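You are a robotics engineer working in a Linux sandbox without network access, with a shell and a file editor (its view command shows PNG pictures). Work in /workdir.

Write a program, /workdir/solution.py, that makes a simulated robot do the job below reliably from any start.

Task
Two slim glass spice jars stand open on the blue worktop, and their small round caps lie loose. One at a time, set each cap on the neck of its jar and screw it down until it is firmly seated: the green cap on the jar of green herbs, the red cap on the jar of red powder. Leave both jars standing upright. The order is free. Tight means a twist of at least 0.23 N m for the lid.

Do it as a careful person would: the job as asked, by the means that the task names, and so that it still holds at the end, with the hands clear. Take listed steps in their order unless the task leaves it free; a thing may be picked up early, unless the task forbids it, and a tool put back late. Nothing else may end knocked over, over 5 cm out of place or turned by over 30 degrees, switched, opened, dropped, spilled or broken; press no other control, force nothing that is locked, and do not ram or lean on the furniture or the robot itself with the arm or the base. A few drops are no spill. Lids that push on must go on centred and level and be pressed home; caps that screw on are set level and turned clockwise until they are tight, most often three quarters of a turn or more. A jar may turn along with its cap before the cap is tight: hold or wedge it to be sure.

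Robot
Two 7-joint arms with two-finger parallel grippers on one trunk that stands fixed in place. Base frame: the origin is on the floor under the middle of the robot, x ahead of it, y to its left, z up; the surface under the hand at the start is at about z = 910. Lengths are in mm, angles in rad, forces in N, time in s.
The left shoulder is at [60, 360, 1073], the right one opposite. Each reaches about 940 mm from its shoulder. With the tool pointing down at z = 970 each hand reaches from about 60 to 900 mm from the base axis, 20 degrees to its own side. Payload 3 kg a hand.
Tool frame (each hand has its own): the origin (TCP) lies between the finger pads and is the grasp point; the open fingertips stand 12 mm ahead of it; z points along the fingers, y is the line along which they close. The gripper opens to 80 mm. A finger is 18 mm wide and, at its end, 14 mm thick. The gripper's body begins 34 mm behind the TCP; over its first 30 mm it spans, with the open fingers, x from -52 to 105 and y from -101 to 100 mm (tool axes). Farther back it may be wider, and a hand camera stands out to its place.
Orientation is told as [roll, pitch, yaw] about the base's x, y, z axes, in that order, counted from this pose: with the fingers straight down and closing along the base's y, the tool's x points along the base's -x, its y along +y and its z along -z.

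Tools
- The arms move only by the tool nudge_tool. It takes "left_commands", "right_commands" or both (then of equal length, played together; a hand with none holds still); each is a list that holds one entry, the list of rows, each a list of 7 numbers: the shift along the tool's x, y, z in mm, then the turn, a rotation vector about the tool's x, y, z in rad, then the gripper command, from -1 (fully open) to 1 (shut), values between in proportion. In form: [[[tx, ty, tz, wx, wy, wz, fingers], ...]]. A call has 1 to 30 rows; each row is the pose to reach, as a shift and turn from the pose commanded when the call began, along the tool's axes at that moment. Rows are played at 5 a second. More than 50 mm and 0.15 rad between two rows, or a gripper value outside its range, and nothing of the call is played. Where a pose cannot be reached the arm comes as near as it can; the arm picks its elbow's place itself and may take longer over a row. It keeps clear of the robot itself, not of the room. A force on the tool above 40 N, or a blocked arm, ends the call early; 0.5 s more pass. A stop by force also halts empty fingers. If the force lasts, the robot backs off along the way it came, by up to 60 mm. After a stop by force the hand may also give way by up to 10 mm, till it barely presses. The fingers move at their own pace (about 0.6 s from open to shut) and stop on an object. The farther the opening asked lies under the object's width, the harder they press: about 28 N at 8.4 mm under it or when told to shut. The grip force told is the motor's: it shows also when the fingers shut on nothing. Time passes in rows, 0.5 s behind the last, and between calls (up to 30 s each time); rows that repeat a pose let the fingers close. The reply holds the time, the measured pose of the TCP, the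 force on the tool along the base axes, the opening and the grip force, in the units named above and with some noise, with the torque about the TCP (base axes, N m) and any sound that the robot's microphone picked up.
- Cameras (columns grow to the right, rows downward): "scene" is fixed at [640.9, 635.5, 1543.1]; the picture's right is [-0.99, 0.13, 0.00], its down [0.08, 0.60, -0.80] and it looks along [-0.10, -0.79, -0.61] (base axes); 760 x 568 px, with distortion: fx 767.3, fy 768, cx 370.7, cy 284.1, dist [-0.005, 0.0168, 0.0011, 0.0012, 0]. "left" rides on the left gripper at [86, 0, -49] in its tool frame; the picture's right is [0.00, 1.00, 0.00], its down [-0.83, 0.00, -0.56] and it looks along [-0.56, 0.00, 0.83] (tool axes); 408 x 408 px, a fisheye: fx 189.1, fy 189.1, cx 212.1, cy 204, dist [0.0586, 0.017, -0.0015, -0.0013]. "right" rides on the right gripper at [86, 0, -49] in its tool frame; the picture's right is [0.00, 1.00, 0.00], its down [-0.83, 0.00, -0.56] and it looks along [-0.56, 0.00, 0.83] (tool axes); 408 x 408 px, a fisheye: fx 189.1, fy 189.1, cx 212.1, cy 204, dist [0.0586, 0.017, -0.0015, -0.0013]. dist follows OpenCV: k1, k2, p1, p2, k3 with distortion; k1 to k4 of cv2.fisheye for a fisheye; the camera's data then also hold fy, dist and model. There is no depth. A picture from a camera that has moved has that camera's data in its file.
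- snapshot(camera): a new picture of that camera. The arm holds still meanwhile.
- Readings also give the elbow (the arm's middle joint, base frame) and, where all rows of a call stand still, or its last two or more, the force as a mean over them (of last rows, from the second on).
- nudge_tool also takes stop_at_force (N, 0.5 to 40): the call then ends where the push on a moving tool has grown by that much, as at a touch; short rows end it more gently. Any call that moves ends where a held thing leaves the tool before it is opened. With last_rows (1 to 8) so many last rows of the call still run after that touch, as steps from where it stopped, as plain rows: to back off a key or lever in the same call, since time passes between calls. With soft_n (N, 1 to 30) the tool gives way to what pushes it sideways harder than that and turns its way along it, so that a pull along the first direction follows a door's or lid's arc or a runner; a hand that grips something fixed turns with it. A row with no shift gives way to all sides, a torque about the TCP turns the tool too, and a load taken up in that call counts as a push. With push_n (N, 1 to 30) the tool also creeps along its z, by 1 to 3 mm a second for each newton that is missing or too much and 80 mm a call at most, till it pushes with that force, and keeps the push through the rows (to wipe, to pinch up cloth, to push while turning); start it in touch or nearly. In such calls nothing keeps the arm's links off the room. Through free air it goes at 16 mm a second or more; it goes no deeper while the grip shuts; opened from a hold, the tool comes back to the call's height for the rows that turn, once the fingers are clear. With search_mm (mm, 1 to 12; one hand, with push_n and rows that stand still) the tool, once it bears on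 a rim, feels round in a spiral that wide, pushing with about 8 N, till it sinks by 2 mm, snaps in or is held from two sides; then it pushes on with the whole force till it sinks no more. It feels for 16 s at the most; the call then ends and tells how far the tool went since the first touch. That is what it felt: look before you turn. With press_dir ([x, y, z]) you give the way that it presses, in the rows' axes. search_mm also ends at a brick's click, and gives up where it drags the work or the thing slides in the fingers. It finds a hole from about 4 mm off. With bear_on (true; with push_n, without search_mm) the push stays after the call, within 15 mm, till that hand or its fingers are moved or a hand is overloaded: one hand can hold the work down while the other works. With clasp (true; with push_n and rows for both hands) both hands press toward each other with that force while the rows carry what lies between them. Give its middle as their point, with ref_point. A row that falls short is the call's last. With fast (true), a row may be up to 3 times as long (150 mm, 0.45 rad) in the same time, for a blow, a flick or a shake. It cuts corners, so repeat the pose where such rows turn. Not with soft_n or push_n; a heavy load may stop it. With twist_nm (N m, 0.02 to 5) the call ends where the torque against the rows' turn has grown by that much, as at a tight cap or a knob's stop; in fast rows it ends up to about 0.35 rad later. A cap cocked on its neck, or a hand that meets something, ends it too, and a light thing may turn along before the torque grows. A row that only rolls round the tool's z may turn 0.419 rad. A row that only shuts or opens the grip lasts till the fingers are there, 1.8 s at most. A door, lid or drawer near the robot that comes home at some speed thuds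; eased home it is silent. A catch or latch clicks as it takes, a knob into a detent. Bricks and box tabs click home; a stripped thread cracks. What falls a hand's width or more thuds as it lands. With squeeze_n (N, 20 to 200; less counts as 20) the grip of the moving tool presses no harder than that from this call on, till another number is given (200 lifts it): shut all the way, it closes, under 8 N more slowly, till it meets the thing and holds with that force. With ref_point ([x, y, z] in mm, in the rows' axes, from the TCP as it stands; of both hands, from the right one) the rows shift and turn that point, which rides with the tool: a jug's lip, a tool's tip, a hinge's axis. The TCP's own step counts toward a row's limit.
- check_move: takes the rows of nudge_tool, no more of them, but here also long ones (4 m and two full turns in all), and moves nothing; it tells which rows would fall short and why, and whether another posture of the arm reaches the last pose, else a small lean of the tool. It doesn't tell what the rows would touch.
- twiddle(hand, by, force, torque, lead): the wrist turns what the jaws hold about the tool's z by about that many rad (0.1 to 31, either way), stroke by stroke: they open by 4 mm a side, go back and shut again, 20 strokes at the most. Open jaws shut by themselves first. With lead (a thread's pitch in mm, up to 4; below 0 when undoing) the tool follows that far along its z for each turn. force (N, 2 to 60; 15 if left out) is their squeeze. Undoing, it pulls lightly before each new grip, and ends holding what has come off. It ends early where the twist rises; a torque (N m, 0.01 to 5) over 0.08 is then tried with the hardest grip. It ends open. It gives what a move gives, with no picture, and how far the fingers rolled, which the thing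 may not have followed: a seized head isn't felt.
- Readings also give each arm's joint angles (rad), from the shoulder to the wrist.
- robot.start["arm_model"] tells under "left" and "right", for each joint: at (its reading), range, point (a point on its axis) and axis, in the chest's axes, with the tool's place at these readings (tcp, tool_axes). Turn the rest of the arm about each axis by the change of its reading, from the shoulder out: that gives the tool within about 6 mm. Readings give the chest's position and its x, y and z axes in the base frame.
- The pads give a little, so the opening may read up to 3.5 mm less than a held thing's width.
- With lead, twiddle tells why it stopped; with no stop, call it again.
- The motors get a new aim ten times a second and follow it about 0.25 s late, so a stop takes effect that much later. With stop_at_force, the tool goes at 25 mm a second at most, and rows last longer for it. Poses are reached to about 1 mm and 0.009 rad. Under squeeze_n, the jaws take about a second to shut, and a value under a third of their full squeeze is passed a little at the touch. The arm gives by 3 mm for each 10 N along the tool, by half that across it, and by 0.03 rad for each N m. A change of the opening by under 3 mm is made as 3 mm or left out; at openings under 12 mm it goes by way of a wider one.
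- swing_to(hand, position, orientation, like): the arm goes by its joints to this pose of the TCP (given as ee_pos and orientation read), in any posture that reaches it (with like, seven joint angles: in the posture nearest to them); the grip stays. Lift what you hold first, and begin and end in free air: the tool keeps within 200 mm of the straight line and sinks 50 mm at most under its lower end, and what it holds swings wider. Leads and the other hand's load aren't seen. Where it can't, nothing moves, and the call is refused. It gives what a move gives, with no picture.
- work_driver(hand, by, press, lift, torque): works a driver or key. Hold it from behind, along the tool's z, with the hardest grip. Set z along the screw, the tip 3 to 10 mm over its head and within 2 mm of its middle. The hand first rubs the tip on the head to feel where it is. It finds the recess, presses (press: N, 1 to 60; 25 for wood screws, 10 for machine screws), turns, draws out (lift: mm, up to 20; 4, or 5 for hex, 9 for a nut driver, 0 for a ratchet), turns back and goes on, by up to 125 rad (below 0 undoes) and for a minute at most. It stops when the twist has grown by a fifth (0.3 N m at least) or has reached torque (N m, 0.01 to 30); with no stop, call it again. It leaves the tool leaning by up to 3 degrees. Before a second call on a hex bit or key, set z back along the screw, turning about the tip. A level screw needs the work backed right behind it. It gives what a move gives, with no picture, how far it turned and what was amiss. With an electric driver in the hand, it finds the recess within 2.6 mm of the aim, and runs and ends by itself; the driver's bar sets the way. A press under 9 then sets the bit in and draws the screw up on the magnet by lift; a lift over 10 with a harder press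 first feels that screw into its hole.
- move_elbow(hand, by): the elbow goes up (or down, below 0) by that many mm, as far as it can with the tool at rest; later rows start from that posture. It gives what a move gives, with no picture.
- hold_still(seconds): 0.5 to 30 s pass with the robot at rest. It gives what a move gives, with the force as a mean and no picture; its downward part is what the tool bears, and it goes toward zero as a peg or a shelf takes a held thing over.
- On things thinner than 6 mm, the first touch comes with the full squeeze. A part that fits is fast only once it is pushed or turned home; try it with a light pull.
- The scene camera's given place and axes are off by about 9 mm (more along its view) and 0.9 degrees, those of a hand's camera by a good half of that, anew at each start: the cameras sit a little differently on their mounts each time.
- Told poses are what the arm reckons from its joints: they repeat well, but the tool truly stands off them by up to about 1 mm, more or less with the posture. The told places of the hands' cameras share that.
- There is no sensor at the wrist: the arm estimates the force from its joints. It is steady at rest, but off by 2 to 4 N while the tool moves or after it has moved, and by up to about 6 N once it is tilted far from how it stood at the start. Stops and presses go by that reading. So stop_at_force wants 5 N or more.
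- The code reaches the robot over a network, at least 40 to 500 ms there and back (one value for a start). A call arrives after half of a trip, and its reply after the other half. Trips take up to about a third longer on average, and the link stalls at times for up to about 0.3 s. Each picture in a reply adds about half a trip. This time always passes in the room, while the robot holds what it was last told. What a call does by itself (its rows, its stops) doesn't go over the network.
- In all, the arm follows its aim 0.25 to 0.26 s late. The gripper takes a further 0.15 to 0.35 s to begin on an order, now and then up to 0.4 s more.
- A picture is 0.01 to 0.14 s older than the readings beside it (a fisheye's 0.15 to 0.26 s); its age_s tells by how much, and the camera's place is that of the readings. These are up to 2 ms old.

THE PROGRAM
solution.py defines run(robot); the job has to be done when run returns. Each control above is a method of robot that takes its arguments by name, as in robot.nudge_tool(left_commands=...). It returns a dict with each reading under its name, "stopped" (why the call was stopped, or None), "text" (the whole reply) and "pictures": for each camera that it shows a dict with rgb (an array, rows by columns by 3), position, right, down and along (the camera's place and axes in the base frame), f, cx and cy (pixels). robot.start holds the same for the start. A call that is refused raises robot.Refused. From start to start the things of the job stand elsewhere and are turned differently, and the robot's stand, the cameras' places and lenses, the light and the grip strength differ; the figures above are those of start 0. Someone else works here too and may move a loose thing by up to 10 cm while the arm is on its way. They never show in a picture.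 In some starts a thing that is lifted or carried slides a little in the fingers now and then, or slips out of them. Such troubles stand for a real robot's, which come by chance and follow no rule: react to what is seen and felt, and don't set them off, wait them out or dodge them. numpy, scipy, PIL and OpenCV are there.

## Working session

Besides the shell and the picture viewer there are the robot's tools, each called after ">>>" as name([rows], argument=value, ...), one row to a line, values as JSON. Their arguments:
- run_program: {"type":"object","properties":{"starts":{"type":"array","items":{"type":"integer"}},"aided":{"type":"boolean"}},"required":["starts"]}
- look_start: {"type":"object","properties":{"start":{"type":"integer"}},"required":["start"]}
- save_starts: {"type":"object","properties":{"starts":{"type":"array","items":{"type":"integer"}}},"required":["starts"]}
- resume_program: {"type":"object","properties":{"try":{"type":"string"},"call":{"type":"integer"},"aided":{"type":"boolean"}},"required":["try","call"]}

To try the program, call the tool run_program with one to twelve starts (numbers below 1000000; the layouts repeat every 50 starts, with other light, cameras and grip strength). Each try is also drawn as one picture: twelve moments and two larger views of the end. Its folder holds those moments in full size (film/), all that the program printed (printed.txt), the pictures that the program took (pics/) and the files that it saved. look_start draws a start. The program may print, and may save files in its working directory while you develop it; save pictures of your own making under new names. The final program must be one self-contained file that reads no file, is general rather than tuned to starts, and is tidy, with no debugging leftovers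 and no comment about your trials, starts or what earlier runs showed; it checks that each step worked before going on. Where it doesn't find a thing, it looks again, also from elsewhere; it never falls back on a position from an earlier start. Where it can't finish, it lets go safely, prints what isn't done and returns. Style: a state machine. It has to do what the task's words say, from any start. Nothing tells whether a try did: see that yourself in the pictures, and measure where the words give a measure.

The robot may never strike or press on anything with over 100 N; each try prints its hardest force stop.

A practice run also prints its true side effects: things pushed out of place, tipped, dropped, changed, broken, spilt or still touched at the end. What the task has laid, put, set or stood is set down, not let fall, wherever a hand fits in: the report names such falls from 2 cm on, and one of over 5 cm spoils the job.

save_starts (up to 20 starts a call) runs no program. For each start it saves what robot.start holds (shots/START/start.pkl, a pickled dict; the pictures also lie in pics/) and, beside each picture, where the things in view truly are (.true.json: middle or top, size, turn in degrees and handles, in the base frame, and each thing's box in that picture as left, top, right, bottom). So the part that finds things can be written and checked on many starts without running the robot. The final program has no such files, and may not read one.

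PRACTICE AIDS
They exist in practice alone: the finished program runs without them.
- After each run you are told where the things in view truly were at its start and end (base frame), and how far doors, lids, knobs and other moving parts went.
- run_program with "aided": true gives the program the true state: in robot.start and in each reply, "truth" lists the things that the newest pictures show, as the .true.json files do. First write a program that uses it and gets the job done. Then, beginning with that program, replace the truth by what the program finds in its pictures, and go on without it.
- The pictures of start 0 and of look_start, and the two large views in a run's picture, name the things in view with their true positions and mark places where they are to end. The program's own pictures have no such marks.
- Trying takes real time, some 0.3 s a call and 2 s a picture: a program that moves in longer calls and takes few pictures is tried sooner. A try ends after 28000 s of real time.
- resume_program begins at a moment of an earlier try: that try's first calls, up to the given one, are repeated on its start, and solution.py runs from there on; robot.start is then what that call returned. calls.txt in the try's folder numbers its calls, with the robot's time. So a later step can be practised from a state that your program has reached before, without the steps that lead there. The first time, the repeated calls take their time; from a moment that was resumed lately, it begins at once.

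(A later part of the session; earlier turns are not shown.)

>>> run_program(starts=[0,2,3,4,6,9,12,14,16,19,27,37], aided=true)

```text
start 0: the program ran to its end; ended at 49 s after 25 calls; force stops 0; side effects: none; picture: runs/011_start0/film.png
truly, at the start (base frame, mm): spice jar middle [798.0, 105.0, 960.0], turned -117.0 degrees; spice jar middle [765.0, 32.0, 960.0], turned 79.0 degrees; lid middle [570.0, -41.0, 919.0], turned -90.0 degrees; lid middle [570.0, 159.0, 919.0], turned -90.0 degrees; cooker oven dial middle [498.0, 342.0, 857.0], turned to 0.0 degrees (shut 0.0, open 260.0); red canister lid middle [1000.0, -361.0, 1065.0], turned -90.0 degrees; corner drawer middle [655.0, -285.0, 770.0], slid to 0.0 (shut 0.0, open 380.0); cooker front right knob middle [498.0, 473.0, 857.0], turned to 180.0 degrees (shut 180.0, open 0.0); red canister middle [1000.0, -361.0, 990.0], turned -90.0 degrees
truly, at the end (base frame, mm): spice jar middle [798.0, 105.0, 960.0], turned -117.0 degrees; spice jar middle [765.0, 32.0, 960.0], turned 79.0 degrees; batter bowl middle [427.0, -711.0, 978.0], turned -66.0 degrees; cooker front right knob middle [498.0, 473.0, 857.0], turned to 180.0 degrees (shut 180.0, open 0.0); cooker oven dial middle [498.0, 342.0, 857.0], turned to 0.0 degrees (shut 0.0, open 260.0); cooker back right knob middle [498.0, 604.0, 857.0], turned to 180.0 degrees (shut 180.0, open 0.0)
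truly, parts that move: cooker oven dial turns from 0 (shut) to 260 (open) degrees: 0 at the start, 0 to 0 on the way, 0 at the end; corner drawer slides from 0 (shut) to 380 (open) mm: 0 at the start, 0 to 0 on the way, 0 at the end; cooker front right knob turns from 180 (shut) to 0 (open) degrees: 180 at the start, 180 to 180 on the way, 180 at the end; cooker back right knob turns from 180 (shut) to 0 (open) degrees: 180 at the start, 180 to 180 on the way, 180 at the end; cooker-side drawer slides from 0 (shut) to 380 (open) mm: 0 at the start, 0 to 0 on the way, 0 at the end
left [539.9, 40.5, 1151.2] [0.485, 0.042, 0.103, 1.81, 0.0, 1.285, -0.981] None
left [540.6, 39.7, 1150.6] [0.499, 0.049, 0.091, 1.803, -0.007, 1.292, 0.593] None
left [539.9, 39.7, 1149.4] [1.873, 0.801, -1.73, 1.747, 0.784, 1.566, 1.634] None
right [540.1, -119.8, 1150.4] [0.555, -0.077, -0.087, 1.955, -0.012, 1.265, -1.098] None
right [538.6, -120.2, 1149.7] [0.485, -0.084, -0.021, 1.963, 0.0, 1.258, 0.463] None
right [540.2, -120.0, 1150.1] [0.417, -0.079, 0.045, 1.957, 0.005, 1.262, 2.032] None

start 2: the program ran to its end; ended at 44 s after 25 calls; force stops 0; side effects: none; picture: runs/011_start2/film.png
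truly, at the start (base frame, mm): spice jar middle [703.0, -282.0, 960.0], turned 54.0 degrees; spice jar middle [855.0, -414.0, 960.0], turned -2.0 degrees; lid middle [620.0, -106.0, 919.0], turned -90.0 degrees; lid middle [620.0, -306.0, 919.0], turned -90.0 degrees
truly, at the end (base frame, mm): spice jar middle [703.0, -282.0, 960.0], turned 54.0 degrees; spice jar middle [855.0, -414.0, 960.0], turned -2.0 degrees; cooker front right knob middle [548.0, 423.0, 857.0], turned to 180.0 degrees (shut 180.0, open 0.0); lid middle [620.0, -306.0, 919.0], turned -90.0 degrees; cooker back right knob middle [548.0, 555.0, 857.0], turned to 180.0 degrees (shut 180.0, open 0.0); batter bowl middle [477.0, -760.0, 978.0], turned -66.0 degrees; cooker oven dial middle [548.0, 292.0, 857.0], turned to 0.0 degrees (shut 0.0, open 260.0)
truly, parts that move: cooker front right knob turns from 180 (shut) to 0 (open) degrees: 180 at the start, 180 to 180 on the way, 180 at the end; cooker back right knob turns from 180 (shut) to 0 (open) degrees: 180 at the start, 180 to 180 on the way, 180 at the end; cooker oven dial turns from 0 (shut) to 260 (open) degrees: 0 at the start, 0 to 0 on the way, 0 at the end; cooker-side drawer slides from 0 (shut) to 380 (open) mm: 0 at the start, 0 to 0 on the way, 0 at the end; corner drawer slides from 0 (shut) to 380 (open) mm: 0 at the start, 0 to 0 on the way, 0 at the end
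left [540.9, 41.6, 1149.5] [0.895, 0.052, -0.319, 1.803, 0.016, 1.295, -0.993] None
left [539.8, 39.5, 1149.4] [0.887, 0.049, -0.305, 1.808, 0.017, 1.286, 0.571] None
left [540.6, 39.5, 1150.3] [1.758, 0.134, -1.229, 1.803, 0.131, 1.297, 2.07] None
right [540.3, -119.5, 1149.6] [0.548, -0.075, -0.082, 1.953, -0.007, 1.267, -1.101] None
right [540.2, -120.1, 1150.0] [0.482, -0.079, -0.017, 1.955, -0.003, 1.264, 0.464] None
right [539.7, -120.1, 1150.2] [0.414, -0.079, 0.047, 1.957, 0.005, 1.264, 2.03] None

start 3: the program ran to its end; ended at 45 s after 25 calls; force stops 0; side effects: none; picture: runs/011_start3/film.png
truly, at the start (base frame, mm): spice jar middle [547.0, -54.0, 960.0], turned -154.0 degrees; spice jar middle [490.0, -267.0, 960.0], turned 178.0 degrees; lid middle [467.0, -180.0, 919.0], turned -90.0 degrees; lid middle [467.0, 20.0, 919.0], turned -90.0 degrees; batter bowl middle [377.0, -711.0, 978.0], turned -66.0 degrees
truly, at the end (base frame, mm): spice jar middle [547.0, -54.0, 960.0], turned -154.0 degrees; spice jar middle [490.0, -267.0, 960.0], turned 178.0 degrees; cooker front right knob middle [448.0, 473.0, 857.0], turned to 180.0 degrees (shut 180.0, open 0.0); batter bowl middle [377.0, -711.0, 978.0], turned -66.0 degrees; cooker oven dial middle [448.0, 342.0, 857.0], turned to 0.0 degrees (shut 0.0, open 260.0); lid middle [467.0, -180.0, 919.0], turned -90.0 degrees
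truly, parts that move: cooker front right knob turns from 180 (shut) to 0 (open) degrees: 180 at the start, 180 to 180 on the way, 180 at the end; cooker oven dial turns from 0 (shut) to 260 (open) degrees: 0 at the start, 0 to 0 on the way, 0 at the end; cooker back right knob turns from 180 (shut) to 0 (open) degrees: 180 at the start, 180 to 180 on the way, 180 at the end; cooker-side drawer slides from 0 (shut) to 380 (open) mm: 0 at the start, 0 to 0 on the way, 0 at the end; corner drawer slides from 0 (shut) to 380 (open) mm: 0 at the start, 0 to 0 on the way, 0 at the end
left [539.1, 42.4, 1150.1] [0.852, 0.044, -0.271, 1.813, 0.01, 1.288, -0.993] None
left [539.5, 38.7, 1149.6] [0.841, 0.049, -0.257, 1.806, 0.01, 1.288, 0.581] None
left [540.6, 39.8, 1150.3] [1.894, 0.719, -1.696, 1.758, 0.719, 1.513, 1.674] None
right [540.0, -119.4, 1150.3] [0.473, -0.077, -0.009, 1.955, -0.002, 1.265, -1.103] None
right [539.8, -119.8, 1150.4] [0.41, -0.079, 0.052, 1.957, 0.002, 1.264, 0.457] None
right [540.2, -120.4, 1149.4] [0.347, -0.079, 0.112, 1.958, 0.01, 1.26, 2.026] None

start 4: the program ran to its end; ended at 45 s after 25 calls; force stops 0; side effects: none; picture: runs/011_start4/film.png
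truly, at the start (base frame, mm): spice jar middle [711.0, 227.0, 960.0], turned -80.0 degrees; spice jar middle [769.0, -58.0, 960.0], turned 163.0 degrees; lid middle [570.0, -60.0, 919.0], turned -90.0 degrees; lid middle [570.0, 140.0, 919.0], turned -90.0 degrees; cooker oven dial middle [498.0, 342.0, 857.0], turned to 0.0 degrees (shut 0.0, open 260.0); cooker front right knob middle [498.0, 473.0, 857.0], turned to 180.0 degrees (shut 180.0, open 0.0); cooker back right knob middle [498.0, 604.0, 857.0], turned to 180.0 degrees (shut 180.0, open 0.0); corner drawer middle [655.0, -285.0, 770.0], slid to 0.0 (shut 0.0, open 380.0)
truly, at the end (base frame, mm): spice jar middle [711.0, 227.0, 960.0], turned -80.0 degrees; spice jar middle [769.0, -58.0, 960.0], turned 163.0 degrees; batter bowl middle [427.0, -711.0, 978.0], turned -66.0 degrees; cooker front right knob middle [498.0, 473.0, 857.0], turned to 180.0 degrees (shut 180.0, open 0.0); cooker oven dial middle [498.0, 342.0, 857.0], turned to 0.0 degrees (shut 0.0, open 260.0); cooker back right knob middle [498.0, 604.0, 857.0], turned to 180.0 degrees (shut 180.0, open 0.0)
truly, parts that move: cooker oven dial turns from 0 (shut) to 260 (open) degrees: 0 at the start, 0 to 0 on the way, 0 at the end; cooker front right knob turns from 180 (shut) to 0 (open) degrees: 180 at the start, 180 to 180 on the way, 180 at the end; cooker back right knob turns from 180 (shut) to 0 (open) degrees: 180 at the start, 180 to 180 on the way, 180 at the end; corner drawer slides from 0 (shut) to 380 (open) mm: 0 at the start, 0 to 0 on the way, 0 at the end; cooker-side drawer slides from 0 (shut) to 380 (open) mm: 0 at the start, 0 to 0 on the way, 0 at the end
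left [540.4, 41.5, 1150.7] [0.459, 0.044, 0.129, 1.81, -0.009, 1.286, -0.974] None
left [540.6, 39.2, 1149.3] [0.475, 0.049, 0.117, 1.808, -0.007, 1.283, 0.59] None
left [540.1, 39.9, 1150.1] [1.878, 0.78, -1.724, 1.751, 0.77, 1.553, 1.642] None
right [539.0, -119.7, 1149.8] [0.648, -0.082, -0.175, 1.96, -0.017, 1.26, -1.094] None
right [539.9, -120.2, 1150.6] [0.571, -0.079, -0.103, 1.953, -0.007, 1.267, 0.463] None
right [539.9, -120.1, 1150.2] [0.494, -0.079, -0.031, 1.957, 0.003, 1.264, 2.037] None

start 6: the program ran to its end; ended at 44 s after 25 calls; force stops 0; side effects: none; picture: runs/011_start6/film.png
truly, at the start (base frame, mm): spice jar middle [498.0, -143.0, 960.0], turned 151.0 degrees; spice jar middle [482.0, -311.0, 960.0], turned -158.0 degrees; lid middle [570.0, 100.0, 919.0], turned -90.0 degrees; lid middle [570.0, -100.0, 919.0], turned -90.0 degrees
truly, at the end (base frame, mm): spice jar middle [498.0, -143.0, 960.0], turned 151.0 degrees; spice jar middle [482.0, -311.0, 960.0], turned -158.0 degrees; cooker front right knob middle [498.0, 423.0, 857.0], turned to 180.0 degrees (shut 180.0, open 0.0); cooker back right knob middle [498.0, 554.0, 857.0], turned to 180.0 degrees (shut 180.0, open 0.0); cooker oven dial middle [498.0, 292.0, 857.0], turned to 0.0 degrees (shut 0.0, open 260.0); batter bowl middle [427.0, -760.0, 978.0], turned -66.0 degrees
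truly, parts that move: cooker front right knob turns from 180 (shut) to 0 (open) degrees: 180 at the start, 180 to 180 on the way, 180 at the end; cooker back right knob turns from 180 (shut) to 0 (open) degrees: 180 at the start, 180 to 180 on the way, 180 at the end; cooker oven dial turns from 0 (shut) to 260 (open) degrees: 0 at the start, 0 to 0 on the way, 0 at the end; cooker-side drawer slides from 0 (shut) to 380 (open) mm: 0 at the start, 0 to 0 on the way, 0 at the end; corner drawer slides from 0 (shut) to 380 (open) mm: 0 at the start, 0 to 0 on the way, 0 at the end
left [539.1, 41.3, 1150.2] [0.857, 0.04, -0.274, 1.817, 0.007, 1.283, -0.986] None
left [539.8, 39.5, 1149.5] [0.845, 0.051, -0.264, 1.803, 0.017, 1.293, 0.572] None
left [540.3, 39.3, 1149.6] [1.89, 0.733, -1.7, 1.756, 0.728, 1.522, 1.672] None
right [540.1, -119.7, 1149.8] [0.454, -0.079, 0.01, 1.958, -0.002, 1.26, -1.108] None
right [539.6, -120.6, 1149.7] [0.391, -0.08, 0.07, 1.958, 0.005, 1.264, 0.463] None
right [540.1, -120.1, 1150.4] [0.33, -0.08, 0.129, 1.957, 0.012, 1.26, 2.025] None

start 9: the program ran to its end; ended at 41 s after 25 calls; force stops 0; side effects: none; picture: runs/011_start9/film.png
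truly, at the start (base frame, mm): spice jar middle [754.0, -1.0, 960.0], turned -175.0 degrees; spice jar middle [687.0, -29.0, 960.0], turned -95.0 degrees; lid middle [520.0, -67.0, 919.0], turned -90.0 degrees; lid middle [520.0, 133.0, 919.0], turned -90.0 degrees; corner drawer middle [605.0, -285.0, 770.0], slid to 0.0 (shut 0.0, open 380.0); cooker oven dial middle [448.0, 342.0, 857.0], turned to 0.0 degrees (shut 0.0, open 260.0)
truly, at the end (base frame, mm): spice jar middle [754.0, -1.0, 960.0], turned -175.0 degrees; spice jar middle [687.0, -29.0, 960.0], turned -95.0 degrees; cooker front right knob middle [448.0, 473.0, 857.0], turned to 180.0 degrees (shut 180.0, open 0.0); batter bowl middle [377.0, -711.0, 978.0], turned -66.0 degrees; cooker oven dial middle [448.0, 342.0, 857.0], turned to 0.0 degrees (shut 0.0, open 260.0); lid middle [520.0, 133.0, 919.0], turned -90.0 degrees
truly, parts that move: corner drawer slides from 0 (shut) to 380 (open) mm: 0 at the start, 0 to 0 on the way, 0 at the end; cooker oven dial turns from 0 (shut) to 260 (open) degrees: 0 at the start, 0 to 0 on the way, 0 at the end; cooker front right knob turns from 180 (shut) to 0 (open) degrees: 180 at the start, 180 to 180 on the way, 180 at the end; cooker back right knob turns from 180 (shut) to 0 (open) degrees: 180 at the start, 180 to 180 on the way, 180 at the end; cooker-side drawer slides from 0 (shut) to 380 (open) mm: 0 at the start, 0 to 0 on the way, 0 at the end
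left [540.2, 40.1, 1148.8] [0.511, 0.049, 0.08, 1.806, -0.009, 1.29, -0.974] None
left [540.1, 40.5, 1150.1] [0.522, 0.049, 0.066, 1.805, -0.003, 1.293, 0.588] None
left [540.2, 39.8, 1150.5] [1.895, 0.728, -1.705, 1.761, 0.728, 1.515, 1.67] None
right [539.5, -119.3, 1149.8] [0.482, -0.079, -0.016, 1.957, 0.0, 1.264, -1.105] None
right [540.4, -119.9, 1150.1] [0.417, -0.079, 0.045, 1.957, 0.0, 1.262, 0.459] None
right [539.6, -120.0, 1150.2] [0.354, -0.077, 0.105, 1.953, 0.016, 1.269, 2.025] None

start 12: the program ran to its end; ended at 46 s after 25 calls; force stops 0; side effects: none; picture: runs/011_start12/film.png
truly, at the start (base frame, mm): spice jar middle [895.0, -245.0, 960.0], turned 135.0 degrees; spice jar middle [639.0, -345.0, 960.0], turned 22.0 degrees; lid middle [661.0, -30.0, 919.0], turned -90.0 degrees; cooker oven dial middle [548.0, 292.0, 857.0], turned to 0.0 degrees (shut 0.0, open 260.0); lid middle [661.0, -230.0, 919.0], turned -90.0 degrees; cooker-side drawer middle [705.0, 30.0, 771.0], slid to 0.0 (shut 0.0, open 380.0)
truly, at the end (base frame, mm): spice jar middle [895.0, -245.0, 960.0], turned 135.0 degrees; spice jar middle [639.0, -345.0, 960.0], turned 22.0 degrees; cooker front right knob middle [548.0, 423.0, 857.0], turned to 180.0 degrees (shut 180.0, open 0.0); cooker back right knob middle [548.0, 554.0, 857.0], turned to 180.0 degrees (shut 180.0, open 0.0); cooker oven dial middle [548.0, 292.0, 857.0], turned to 0.0 degrees (shut 0.0, open 260.0); batter bowl middle [477.0, -761.0, 978.0], turned -66.0 degrees
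truly, parts that move: cooker oven dial turns from 0 (shut) to 260 (open) degrees: 0 at the start, 0 to 0 on the way, 0 at the end; cooker-side drawer slides from 0 (shut) to 380 (open) mm: 0 at the start, 0 to 0 on the way, 0 at the end; cooker front right knob turns from 180 (shut) to 0 (open) degrees: 180 at the start, 180 to 180 on the way, 180 at the end; cooker back right knob turns from 180 (shut) to 0 (open) degrees: 180 at the start, 180 to 180 on the way, 180 at the end; corner drawer slides from 0 (shut) to 380 (open) mm: 0 at the start, 0 to 0 on the way, 0 at the end
left [539.9, 40.5, 1150.1] [0.634, 0.045, -0.049, 1.808, 0.003, 1.288, -0.988] None
left [539.9, 40.7, 1149.8] [0.637, 0.044, -0.049, 1.813, 0.0, 1.283, 0.592] None
left [540.0, 39.8, 1150.4] [1.892, 0.73, -1.7, 1.756, 0.721, 1.522, 1.67] None
right [539.4, -120.3, 1150.5] [0.504, -0.08, -0.038, 1.957, -0.003, 1.265, -1.101] None
right [539.8, -119.6, 1149.6] [0.44, -0.077, 0.024, 1.955, 0.0, 1.265, 0.457] None
right [540.3, -119.6, 1149.6] [0.375, -0.08, 0.086, 1.96, 0.009, 1.257, 2.028] None

start 14: the program ran to its end; ended at 41 s after 25 calls; force stops 0; side effects: none; picture: runs/011_start14/film.png
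truly, at the start (base frame, mm): spice jar middle [751.0, -265.0, 960.0], turned -8.0 degrees; spice jar middle [696.0, -518.0, 960.0], turned -121.0 degrees; lid middle [570.0, -29.0, 919.0], turned -90.0 degrees; lid middle [570.0, -229.0, 919.0], turned -90.0 degrees; batter bowl middle [427.0, -711.0, 978.0], turned -66.0 degrees
truly, at the end (base frame, mm): spice jar middle [751.0, -265.0, 960.0], turned -8.0 degrees; spice jar middle [696.0, -518.0, 960.0], turned -121.0 degrees; batter bowl middle [427.0, -711.0, 978.0], turned -66.0 degrees; cooker front right knob middle [498.0, 473.0, 857.0], turned to 180.0 degrees (shut 180.0, open 0.0); cooker oven dial middle [498.0, 342.0, 857.0], turned to 0.0 degrees (shut 0.0, open 260.0); cooker back right knob middle [498.0, 604.0, 857.0], turned to 180.0 degrees (shut 180.0, open 0.0); lid middle [570.0, -229.0, 919.0], turned -90.0 degrees
truly, parts that move: cooker front right knob turns from 180 (shut) to 0 (open) degrees: 180 at the start, 180 to 180 on the way, 180 at the end; cooker oven dial turns from 0 (shut) to 260 (open) degrees: 0 at the start, 0 to 0 on the way, 0 at the end; cooker back right knob turns from 180 (shut) to 0 (open) degrees: 180 at the start, 180 to 180 on the way, 180 at the end; cooker-side drawer slides from 0 (shut) to 380 (open) mm: 0 at the start, 0 to 0 on the way, 0 at the end; corner drawer slides from 0 (shut) to 380 (open) mm: 0 at the start, 0 to 0 on the way, 0 at the end
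left [541.0, 40.8, 1148.0] [0.89, 0.054, -0.312, 1.805, 0.021, 1.29, -0.997] None
left [540.0, 40.4, 1150.0] [0.88, 0.045, -0.298, 1.812, 0.012, 1.283, 0.576] None
left [539.7, 40.0, 1150.6] [1.888, 0.757, -1.714, 1.754, 0.74, 1.534, 1.662] None
right [539.3, -119.5, 1150.7] [0.403, -0.079, 0.061, 1.955, 0.002, 1.267, -1.105] None
right [540.1, -120.0, 1150.4] [0.342, -0.08, 0.117, 1.958, 0.009, 1.258, 0.447] None
right [540.3, -120.4, 1149.7] [0.281, -0.082, 0.173, 1.96, 0.021, 1.258, 2.025] None

start 16: the program ran to its end; ended at 50 s after 25 calls; force stops 0; side effects: none; picture: runs/011_start16/film.png
truly, at the start (base frame, mm): spice jar middle [423.0, -77.0, 960.0], turned -42.0 degrees; spice jar middle [519.0, -159.0, 960.0], turned -23.0 degrees; lid middle [520.0, 115.0, 919.0], turned -90.0 degrees; lid middle [520.0, -85.0, 919.0], turned -90.0 degrees; cooker-side drawer middle [605.0, 80.0, 771.0], slid to 0.0 (shut 0.0, open 380.0); cooker oven dial middle [448.0, 342.0, 857.0], turned to 0.0 degrees (shut 0.0, open 260.0)
truly, at the end (base frame, mm): spice jar middle [423.0, -77.0, 960.0], turned -42.0 degrees; spice jar middle [519.0, -159.0, 960.0], turned -23.0 degrees; cooker front right knob middle [448.0, 473.0, 857.0], turned to 180.0 degrees (shut 180.0, open 0.0); batter bowl middle [377.0, -710.0, 978.0], turned -66.0 degrees; cooker oven dial middle [448.0, 342.0, 857.0], turned to 0.0 degrees (shut 0.0, open 260.0); cooker back right knob middle [448.0, 604.0, 857.0], turned to 180.0 degrees (shut 180.0, open 0.0)
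truly, parts that move: cooker-side drawer slides from 0 (shut) to 380 (open) mm: 0 at the start, 0 to 0 on the way, 0 at the end; cooker oven dial turns from 0 (shut) to 260 (open) degrees: 0 at the start, 0 to 0 on the way, 0 at the end; cooker front right knob turns from 180 (shut) to 0 (open) degrees: 180 at the start, 180 to 180 on the way, 180 at the end; cooker back right knob turns from 180 (shut) to 0 (open) degrees: 180 at the start, 180 to 180 on the way, 180 at the end; corner drawer slides from 0 (shut) to 380 (open) mm: 0 at the start, 0 to 0 on the way, 0 at the end
left [540.1, 40.0, 1150.8] [0.693, 0.045, -0.108, 1.806, 0.01, 1.288, -0.991] None
left [539.9, 39.8, 1150.4] [0.691, 0.044, -0.103, 1.81, 0.0, 1.285, 0.586] None
left [539.8, 39.5, 1150.1] [1.881, 0.78, -1.723, 1.751, 0.764, 1.55, 1.646] None
right [540.3, -120.0, 1150.4] [0.466, -0.077, -0.003, 1.953, 0.003, 1.265, -1.107] None
right [540.1, -120.5, 1150.1] [0.405, -0.077, 0.056, 1.953, 0.002, 1.267, 0.456] None
right [540.2, -119.9, 1149.6] [0.344, -0.079, 0.117, 1.957, 0.005, 1.262, 2.032] None

start 19: the program ran to its end; ended at 46 s after 25 calls; force stops 0; side effects: none; picture: runs/011_start19/film.png
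truly, at the start (base frame, mm): spice jar middle [658.0, 3.0, 960.0], turned -121.0 degrees; spice jar middle [723.0, -264.0, 960.0], turned -174.0 degrees; lid middle [442.0, 20.0, 919.0], turned -90.0 degrees; cooker oven dial middle [448.0, 342.0, 857.0], turned to 0.0 degrees (shut 0.0, open 260.0); lid middle [442.0, -180.0, 919.0], turned -90.0 degrees; red canister lid middle [872.0, -500.0, 1065.0], turned -90.0 degrees; cooker-side drawer middle [605.0, 80.0, 771.0], slid to 0.0 (shut 0.0, open 380.0); red canister middle [872.0, -500.0, 990.0], turned -90.0 degrees
truly, at the end (base frame, mm): spice jar middle [658.0, 3.0, 960.0], turned -121.0 degrees; spice jar middle [723.0, -264.0, 960.0], turned -174.0 degrees; cooker front right knob middle [448.0, 473.0, 857.0], turned to 180.0 degrees (shut 180.0, open 0.0); batter bowl middle [377.0, -710.0, 978.0], turned -66.0 degrees; cooker oven dial middle [448.0, 342.0, 857.0], turned to 0.0 degrees (shut 0.0, open 260.0); lid middle [442.0, -180.0, 919.0], turned -90.0 degrees
truly, parts that move: cooker oven dial turns from 0 (shut) to 260 (open) degrees: 0 at the start, 0 to 0 on the way, 0 at the end; cooker-side drawer slides from 0 (shut) to 380 (open) mm: 0 at the start, 0 to 0 on the way, 0 at the end; cooker front right knob turns from 180 (shut) to 0 (open) degrees: 180 at the start, 180 to 180 on the way, 180 at the end; cooker back right knob turns from 180 (shut) to 0 (open) degrees: 180 at the start, 180 to 180 on the way, 180 at the end; corner drawer slides from 0 (shut) to 380 (open) mm: 0 at the start, 0 to 0 on the way, 0 at the end
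left [538.5, 41.0, 1151.4] [0.661, 0.044, -0.077, 1.805, 0.007, 1.299, -0.986] None
left [539.7, 39.5, 1149.7] [0.663, 0.045, -0.075, 1.81, 0.003, 1.285, 0.583] None
left [540.1, 40.1, 1149.9] [1.892, 0.752, -1.714, 1.759, 0.74, 1.524, 1.663] None
right [539.2, -120.2, 1149.4] [0.421, -0.077, 0.042, 1.955, 0.003, 1.269, -1.107] None
right [540.0, -120.0, 1150.2] [0.361, -0.079, 0.098, 1.957, 0.012, 1.264, 0.45] None
right [539.9, -119.8, 1150.4] [0.302, -0.08, 0.159, 1.957, 0.009, 1.262, 2.028] None

start 27: the program ran to its end; ended at 50 s after 25 calls; force stops 0; side effects: none; picture: runs/011_start27/film.png
truly, at the start (base frame, mm): spice jar middle [483.0, -185.0, 960.0], turned -132.0 degrees; spice jar middle [602.0, -328.0, 960.0], turned -86.0 degrees; lid middle [409.0, 20.0, 919.0], turned -90.0 degrees; lid middle [409.0, -180.0, 919.0], turned -90.0 degrees; batter bowl middle [377.0, -710.0, 978.0], turned -66.0 degrees
truly, at the end (base frame, mm): spice jar middle [483.0, -185.0, 960.0], turned -132.0 degrees; spice jar middle [602.0, -328.0, 960.0], turned -86.0 degrees; cooker front right knob middle [448.0, 473.0, 857.0], turned to 180.0 degrees (shut 180.0, open 0.0); batter bowl middle [377.0, -710.0, 978.0], turned -66.0 degrees; cooker oven dial middle [448.0, 342.0, 857.0], turned to 0.0 degrees (shut 0.0, open 260.0); lid middle [409.0, -180.0, 919.0], turned -90.0 degrees
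truly, parts that move: cooker front right knob turns from 180 (shut) to 0 (open) degrees: 180 at the start, 180 to 180 on the way, 180 at the end; cooker oven dial turns from 0 (shut) to 260 (open) degrees: 0 at the start, 0 to 0 on the way, 0 at the end; cooker back right knob turns from 180 (shut) to 0 (open) degrees: 180 at the start, 180 to 180 on the way, 180 at the end; cooker-side drawer slides from 0 (shut) to 380 (open) mm: 0 at the start, 0 to 0 on the way, 0 at the end; corner drawer slides from 0 (shut) to 380 (open) mm: 0 at the start, 0 to 0 on the way, 0 at the end
left [540.8, 41.2, 1149.2] [0.869, 0.051, -0.288, 1.806, 0.009, 1.288, -0.986] None
left [540.4, 40.0, 1150.3] [0.859, 0.049, -0.278, 1.806, 0.014, 1.286, 0.574] None
left [539.7, 39.0, 1149.5] [1.888, 0.74, -1.703, 1.754, 0.731, 1.529, 1.667] None
right [539.4, -119.8, 1150.6] [0.421, -0.077, 0.044, 1.951, 0.002, 1.271, -1.107] None
right [540.3, -120.2, 1149.1] [0.36, -0.082, 0.101, 1.962, 0.005, 1.253, 0.457] None
right [539.9, -119.4, 1150.7] [0.3, -0.077, 0.157, 1.95, 0.016, 1.271, 2.023] None

start 37: the program ran to its end; ended at 42 s after 25 calls; force stops 0; side effects: none; picture: runs/011_start37/film.png
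truly, at the start (base frame, mm): spice jar middle [728.0, 194.0, 960.0], turned -39.0 degrees; spice jar middle [772.0, 43.0, 960.0], turned 96.0 degrees; lid middle [620.0, 208.0, 919.0], turned -90.0 degrees; lid middle [620.0, 8.0, 919.0], turned -90.0 degrees; cooker oven dial middle [548.0, 342.0, 857.0], turned to 0.0 degrees (shut 0.0, open 260.0); cooker front right knob middle [548.0, 473.0, 857.0], turned to 180.0 degrees (shut 180.0, open 0.0)
truly, at the end (base frame, mm): spice jar middle [728.0, 194.0, 960.0], turned -39.0 degrees; spice jar middle [772.0, 43.0, 960.0], turned 96.0 degrees; batter bowl middle [477.0, -711.0, 978.0], turned -66.0 degrees; cooker front right knob middle [548.0, 473.0, 857.0], turned to 180.0 degrees (shut 180.0, open 0.0); cooker oven dial middle [548.0, 342.0, 857.0], turned to 0.0 degrees (shut 0.0, open 260.0); baking sheet middle [150.0, -699.0, 915.0], turned -90.0 degrees; cooker back right knob middle [548.0, 604.0, 857.0], turned to 180.0 degrees (shut 180.0, open 0.0)
truly, parts that move: cooker oven dial turns from 0 (shut) to 260 (open) degrees: 0 at the start, 0 to 0 on the way, 0 at the end; cooker front right knob turns from 180 (shut) to 0 (open) degrees: 180 at the start, 180 to 180 on the way, 180 at the end; cooker back right knob turns from 180 (shut) to 0 (open) degrees: 180 at the start, 180 to 180 on the way, 180 at the end; cooker-side drawer slides from 0 (shut) to 380 (open) mm: 0 at the start, 0 to 0 on the way, 0 at the end; corner drawer slides from 0 (shut) to 380 (open) mm: 0 at the start, 0 to 0 on the way, 0 at the end
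left [540.2, 40.7, 1149.0] [0.463, 0.047, 0.127, 1.808, -0.007, 1.288, -0.977] None
left [540.2, 40.0, 1150.2] [0.48, 0.047, 0.112, 1.806, -0.007, 1.286, 0.592] None
left [540.1, 39.8, 1150.2] [1.88, 0.778, -1.723, 1.751, 0.768, 1.55, 1.646] None
right [541.5, -120.7, 1150.0] [0.702, -0.073, -0.234, 1.948, -0.017, 1.271, -1.094] None
right [539.9, -120.2, 1150.1] [0.625, -0.082, -0.155, 1.962, -0.012, 1.257, 0.471] None
right [540.1, -120.3, 1150.0] [0.546, -0.079, -0.08, 1.955, -0.007, 1.265, 2.039] None
```

```bash
cd /workdir; cat > dev/show2.py <<'E'
import pickle,cv2,numpy as np,sys
rows=[]
for d in sys.argv[1:]:
    L=pickle.load(open(d+'/log.pkl','rb')); ims=[]
    for t,r in L:
        for c,p in r.get('pictures',{}).items():
            if c=='scene' or t=='start': continue
            ims.append(cv2.resize(p['rgb'][:,:,::-1],(340,340),interpolation=cv2.INTER_AREA))
    rows.append(np.hstack([ims[i] for i in(0,1,2,4,5,6)]))
cv2.imwrite('/workdir/dev/z.png',np.vstack(rows))
E
python dev/show2.py runs/011_start{2,9,16,27,37}
```

```text
(no output)
```

View /workdir/dev/z.png

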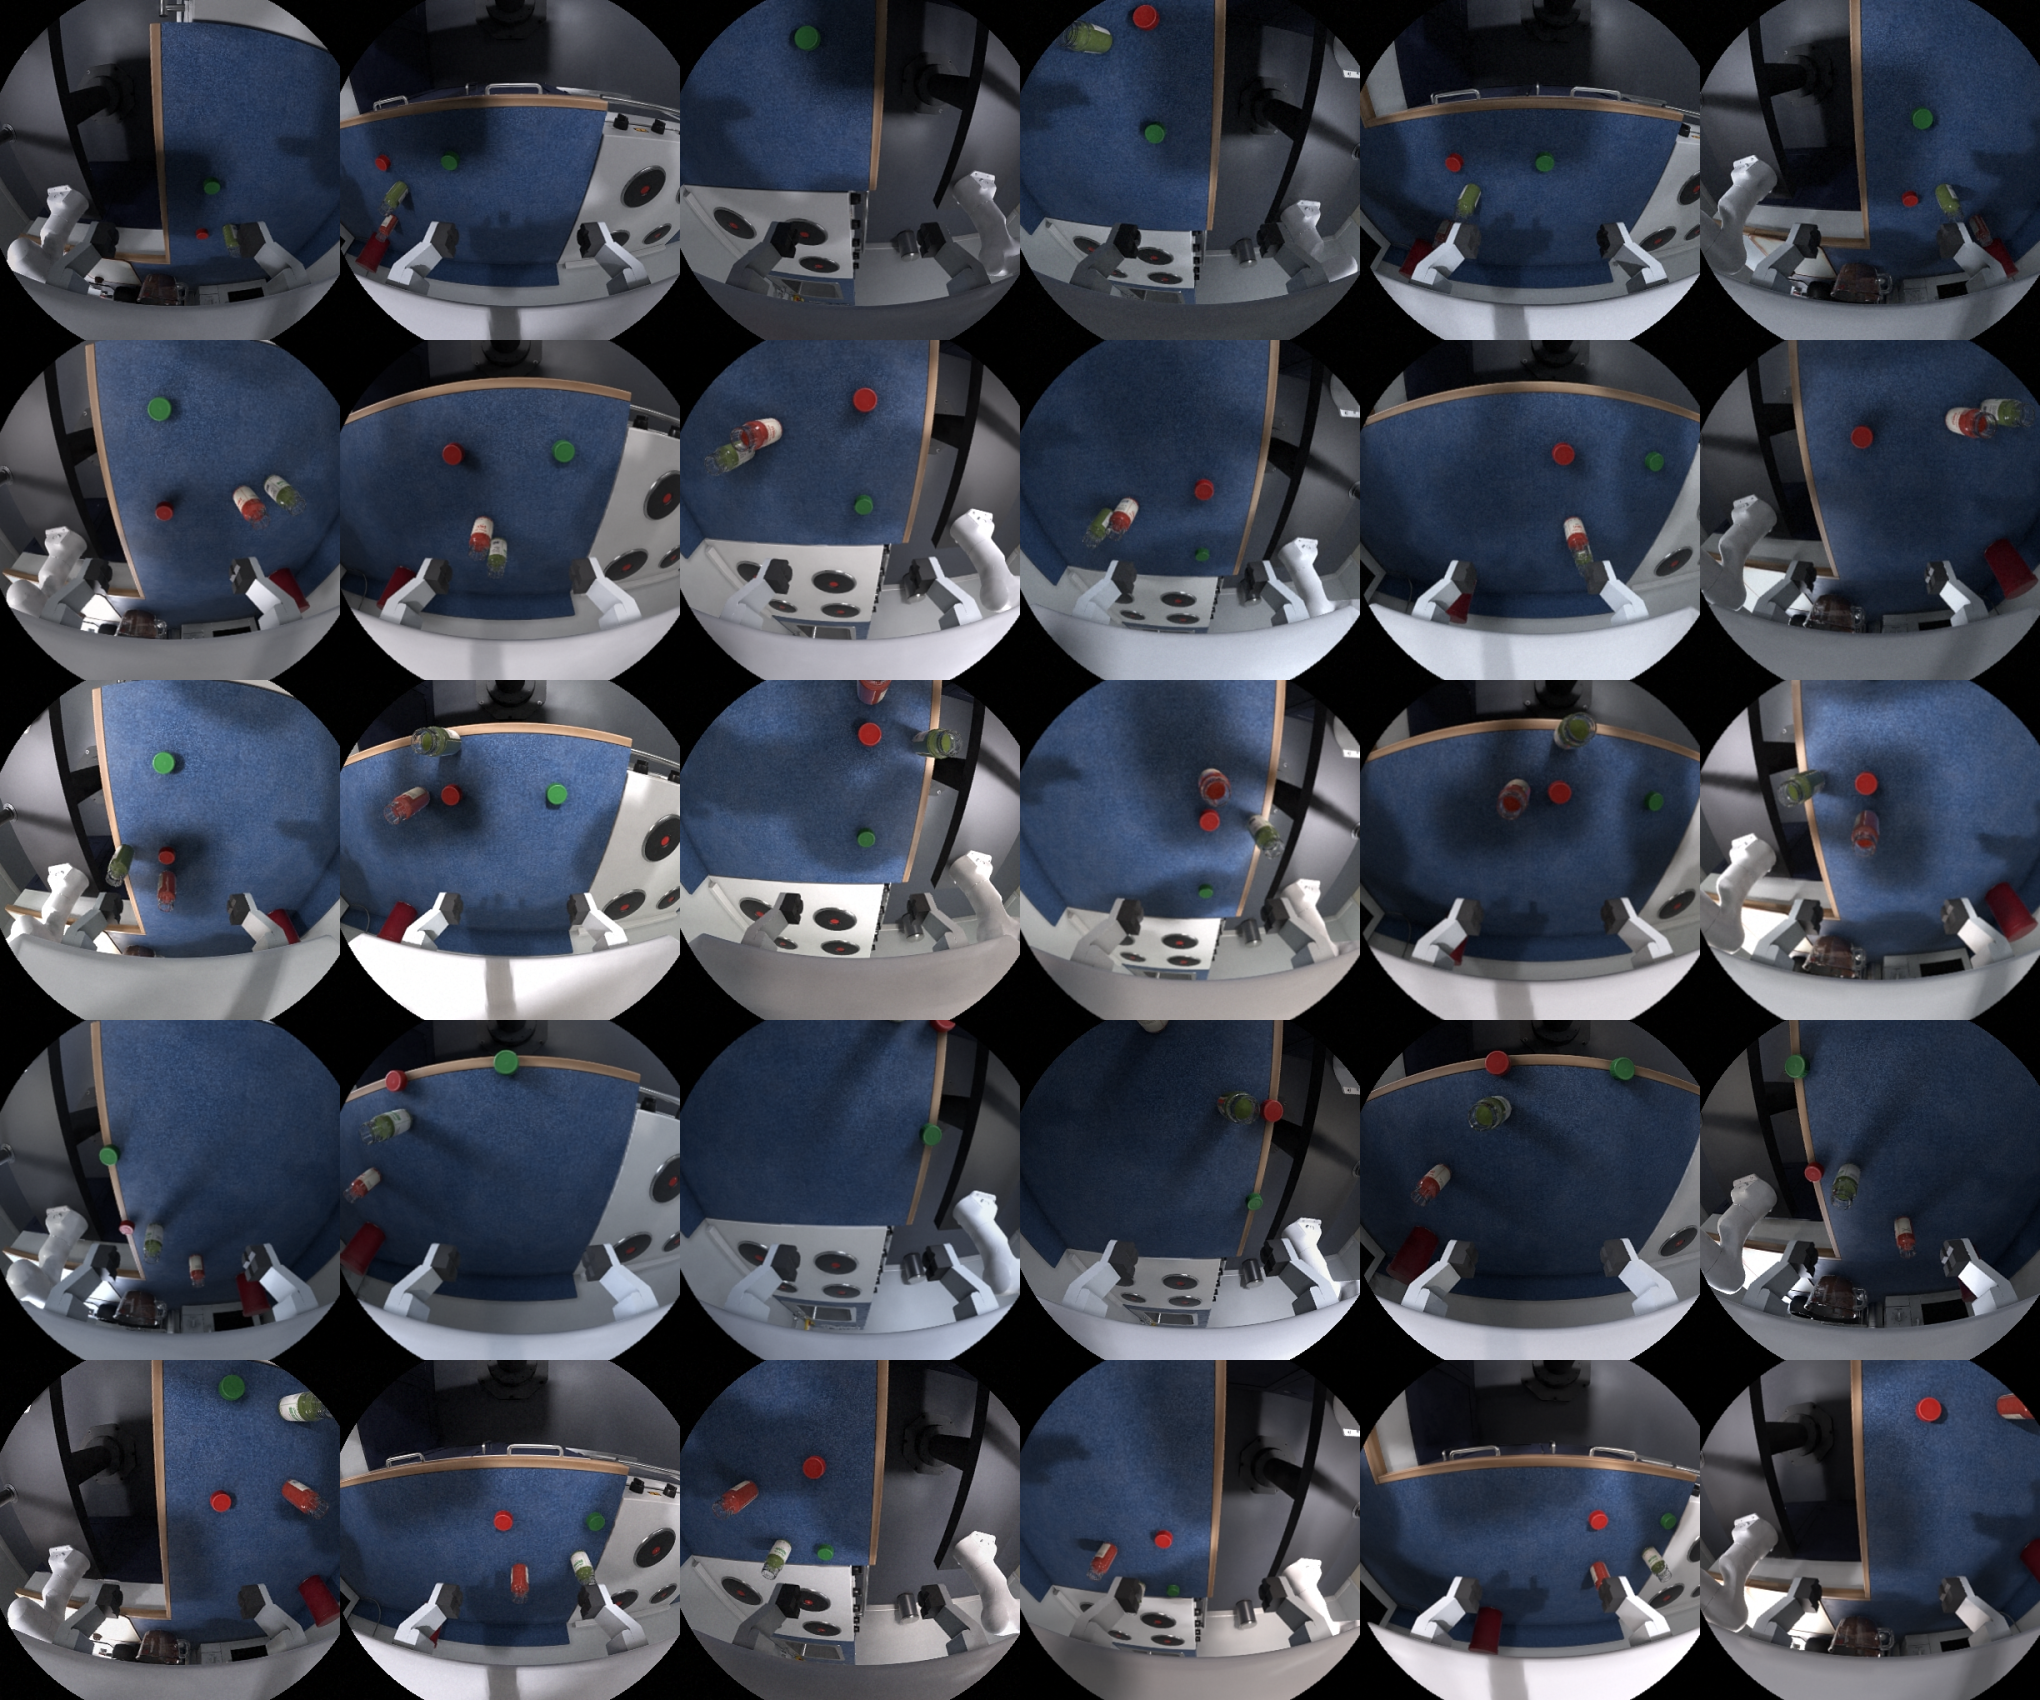

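```bash
cd /workdir; cat > dev/data.py <<'E'
import pickle,json,glob,os,numpy as np,cv2,sys
sys.path.insert(0,'/workdir/dev')
from lib0 import rot
def proj(p,X):
    d=X-p['position']; x,y,z=d@p['right'],d@p['down'],d@p['along']; r=np.hypot(x,y); th=np.arctan2(r,z); k=p['dist']
    s=th*(1+k[0]*th**2+k[1]*th**4+k[2]*th**6+k[3]*th**8)/r
    return np.stack([p['cx']+p['f']*x*s,p['cy']+p['fy']*y*s],-1)
def load(d):
    L=pickle.load(open(d+'/log.pkl','rb')); views=[]; th={}; last=None
    for t,r in L:
        if 'left_ee_pos' in r: last=r
        for x in r.get('truth') or []:
            if x['name'] in('lid','spice jar'): th[tuple(x['centre'])]=x
        for h,p in r.get('pictures',{}).items():
            if h!='scene': views.append((t,h,p,last))
    return views,th
def name(views,th):
    out={}
    for c in th:
        s=0
        for t,h,p,_ in views:
            u=proj(p,np.array(c)+[0,0,12 if c[2]>940 else 0])
            if 5<u[0]<403 and 5<u[1]<300:
                v=cv2.getRectSubPix(p['rgb'],(7,7),tuple(map(float,u))).astype(float); s+=np.mean((v[...,0]-v[...,1])/(v.sum(2)+9))
        out[c]=s
    res={}
    for kind,sel in(('cap',lambda c:c[2]<940),('jar',lambda c:c[2]>940)):
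        cs=sorted([c for c in out if sel(c)],key=out.get); res['green',kind]=np.array(cs[0]); res['red',kind]=np.array(cs[-1])
    return res
E
cat > dev/c2.py <<'E'
from data import *
S={}
for d in sorted(glob.glob('/workdir/runs/011_*')):
    V,th=load(d); T=name(V,th)
    for t,h,p,_ in V:
        for k,c in T.items():
            X=c+np.array([[0,0,9 if k[1]=='cap' else 15]])
            u=proj(p,X)[0]
            if 30<u[0]<378 and 20<u[1]<250:
                v=cv2.getRectSubPix(p['rgb'],(5,5),tuple(map(float,u))).reshape(-1,3).astype(float); S.setdefault(k,[]).append(np.median(v,0))
        if t=='tour':
            for k,X in(('blue',np.array([[T['red','cap'][0]+150,0,910]])),):
                u=proj(p,X)[0]; v=cv2.getRectSubPix(p['rgb'],(25,25),tuple(map(float,u))).reshape(-1,3).astype(float); S.setdefault(k,[]).append(np.median(v,0))
    if d.endswith('t27') or d.endswith('t16') or d.endswith('t3') or d.endswith('t9'):
        for t,h,p,_ in V:
            u=proj(p,np.array([[398,-90,910.]]))[0]
            if 30<u[0]<378 and 20<u[1]<250: S.setdefault('trim',[]).append(np.median(cv2.getRectSubPix(p['rgb'],(3,3),tuple(map(float,u))).reshape(-1,3).astype(float),0))
for k,v in S.items():
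    v=np.array(v)+3; q=[0,5,25,50,75,95,100]
    print(k,len(v),'\n  lnR/G',np.percentile(np.log(v[:,0]/v[:,1]),q).round(2),'\n  lnB/G',np.percentile(np.log(v[:,2]/v[:,1]),q).round(2),'\n  max',np.percentile(v.max(1),q).round())
tiles=[]
for d in sorted(glob.glob('/workdir/runs/011_*'))[:10]:
    V,th=load(d); T=name(V,th); row=[]
    for k in(('red','jar'),('green','jar')):
        for t,h,p,_ in V[2:]:
            u=proj(p,T[k][None])[0]
            row.append(cv2.resize(cv2.getRectSubPix(p['rgb'],(62,62),tuple(map(float,u))),(124,124),interpolation=cv2.INTER_CUBIC))
    tiles.append(np.hstack(row))
cv2.imwrite('/workdir/dev/z.png',np.vstack(tiles)[:,:,::-1])
E
cd dev; python c2.py
```

```text
('red', 'cap') 104 
  lnR/G [0.57 1.1  1.26 1.34 1.4  1.47 1.53] 
  lnB/G [-0.15 -0.12 -0.09 -0.06 -0.03  0.04  0.12] 
  max [ 80.  91. 104. 120. 150. 184. 223.]
('green', 'jar') 65 
  lnR/G [-0.2  -0.16 -0.12 -0.1  -0.08 -0.04 -0.03] 
  lnB/G [-0.73 -0.67 -0.45 -0.37 -0.29 -0.09  0.16] 
  max [ 45.  52.  72.  81.  91. 109. 121.]
('red', 'jar') 48 
  lnR/G [0.22 0.51 0.65 0.74 0.81 1.09 1.22] 
  lnB/G [-0.36 -0.25 -0.09 -0.05  0.    0.07  0.14] 
  max [ 51.  65.  85. 106. 116. 140. 158.]
('green', 'cap') 96 
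  lnR/G [-0.81 -0.79 -0.75 -0.71 -0.67 -0.56 -0.51] 
  lnB/G [-0.68 -0.66 -0.61 -0.59 -0.54 -0.45 -0.36] 
  max [ 61.  69.  86. 105. 118. 152. 163.]
blue 72 
  lnR/G [-0.35 -0.33 -0.31 -0.28 -0.26 -0.22 -0.2 ] 
  lnB/G [0.26 0.29 0.33 0.35 0.37 0.41 0.43] 
  max [ 52.  65.  75.  86.  99. 125. 130.]
trim 40 
  lnR/G [-0.13 -0.06  0.09  0.15  0.17  0.2   0.21] 
  lnB/G [-0.21 -0.2  -0.16 -0.1  -0.06  0.11  0.29] 
  max [ 10.  16. 111. 152. 170. 193. 244.]
```

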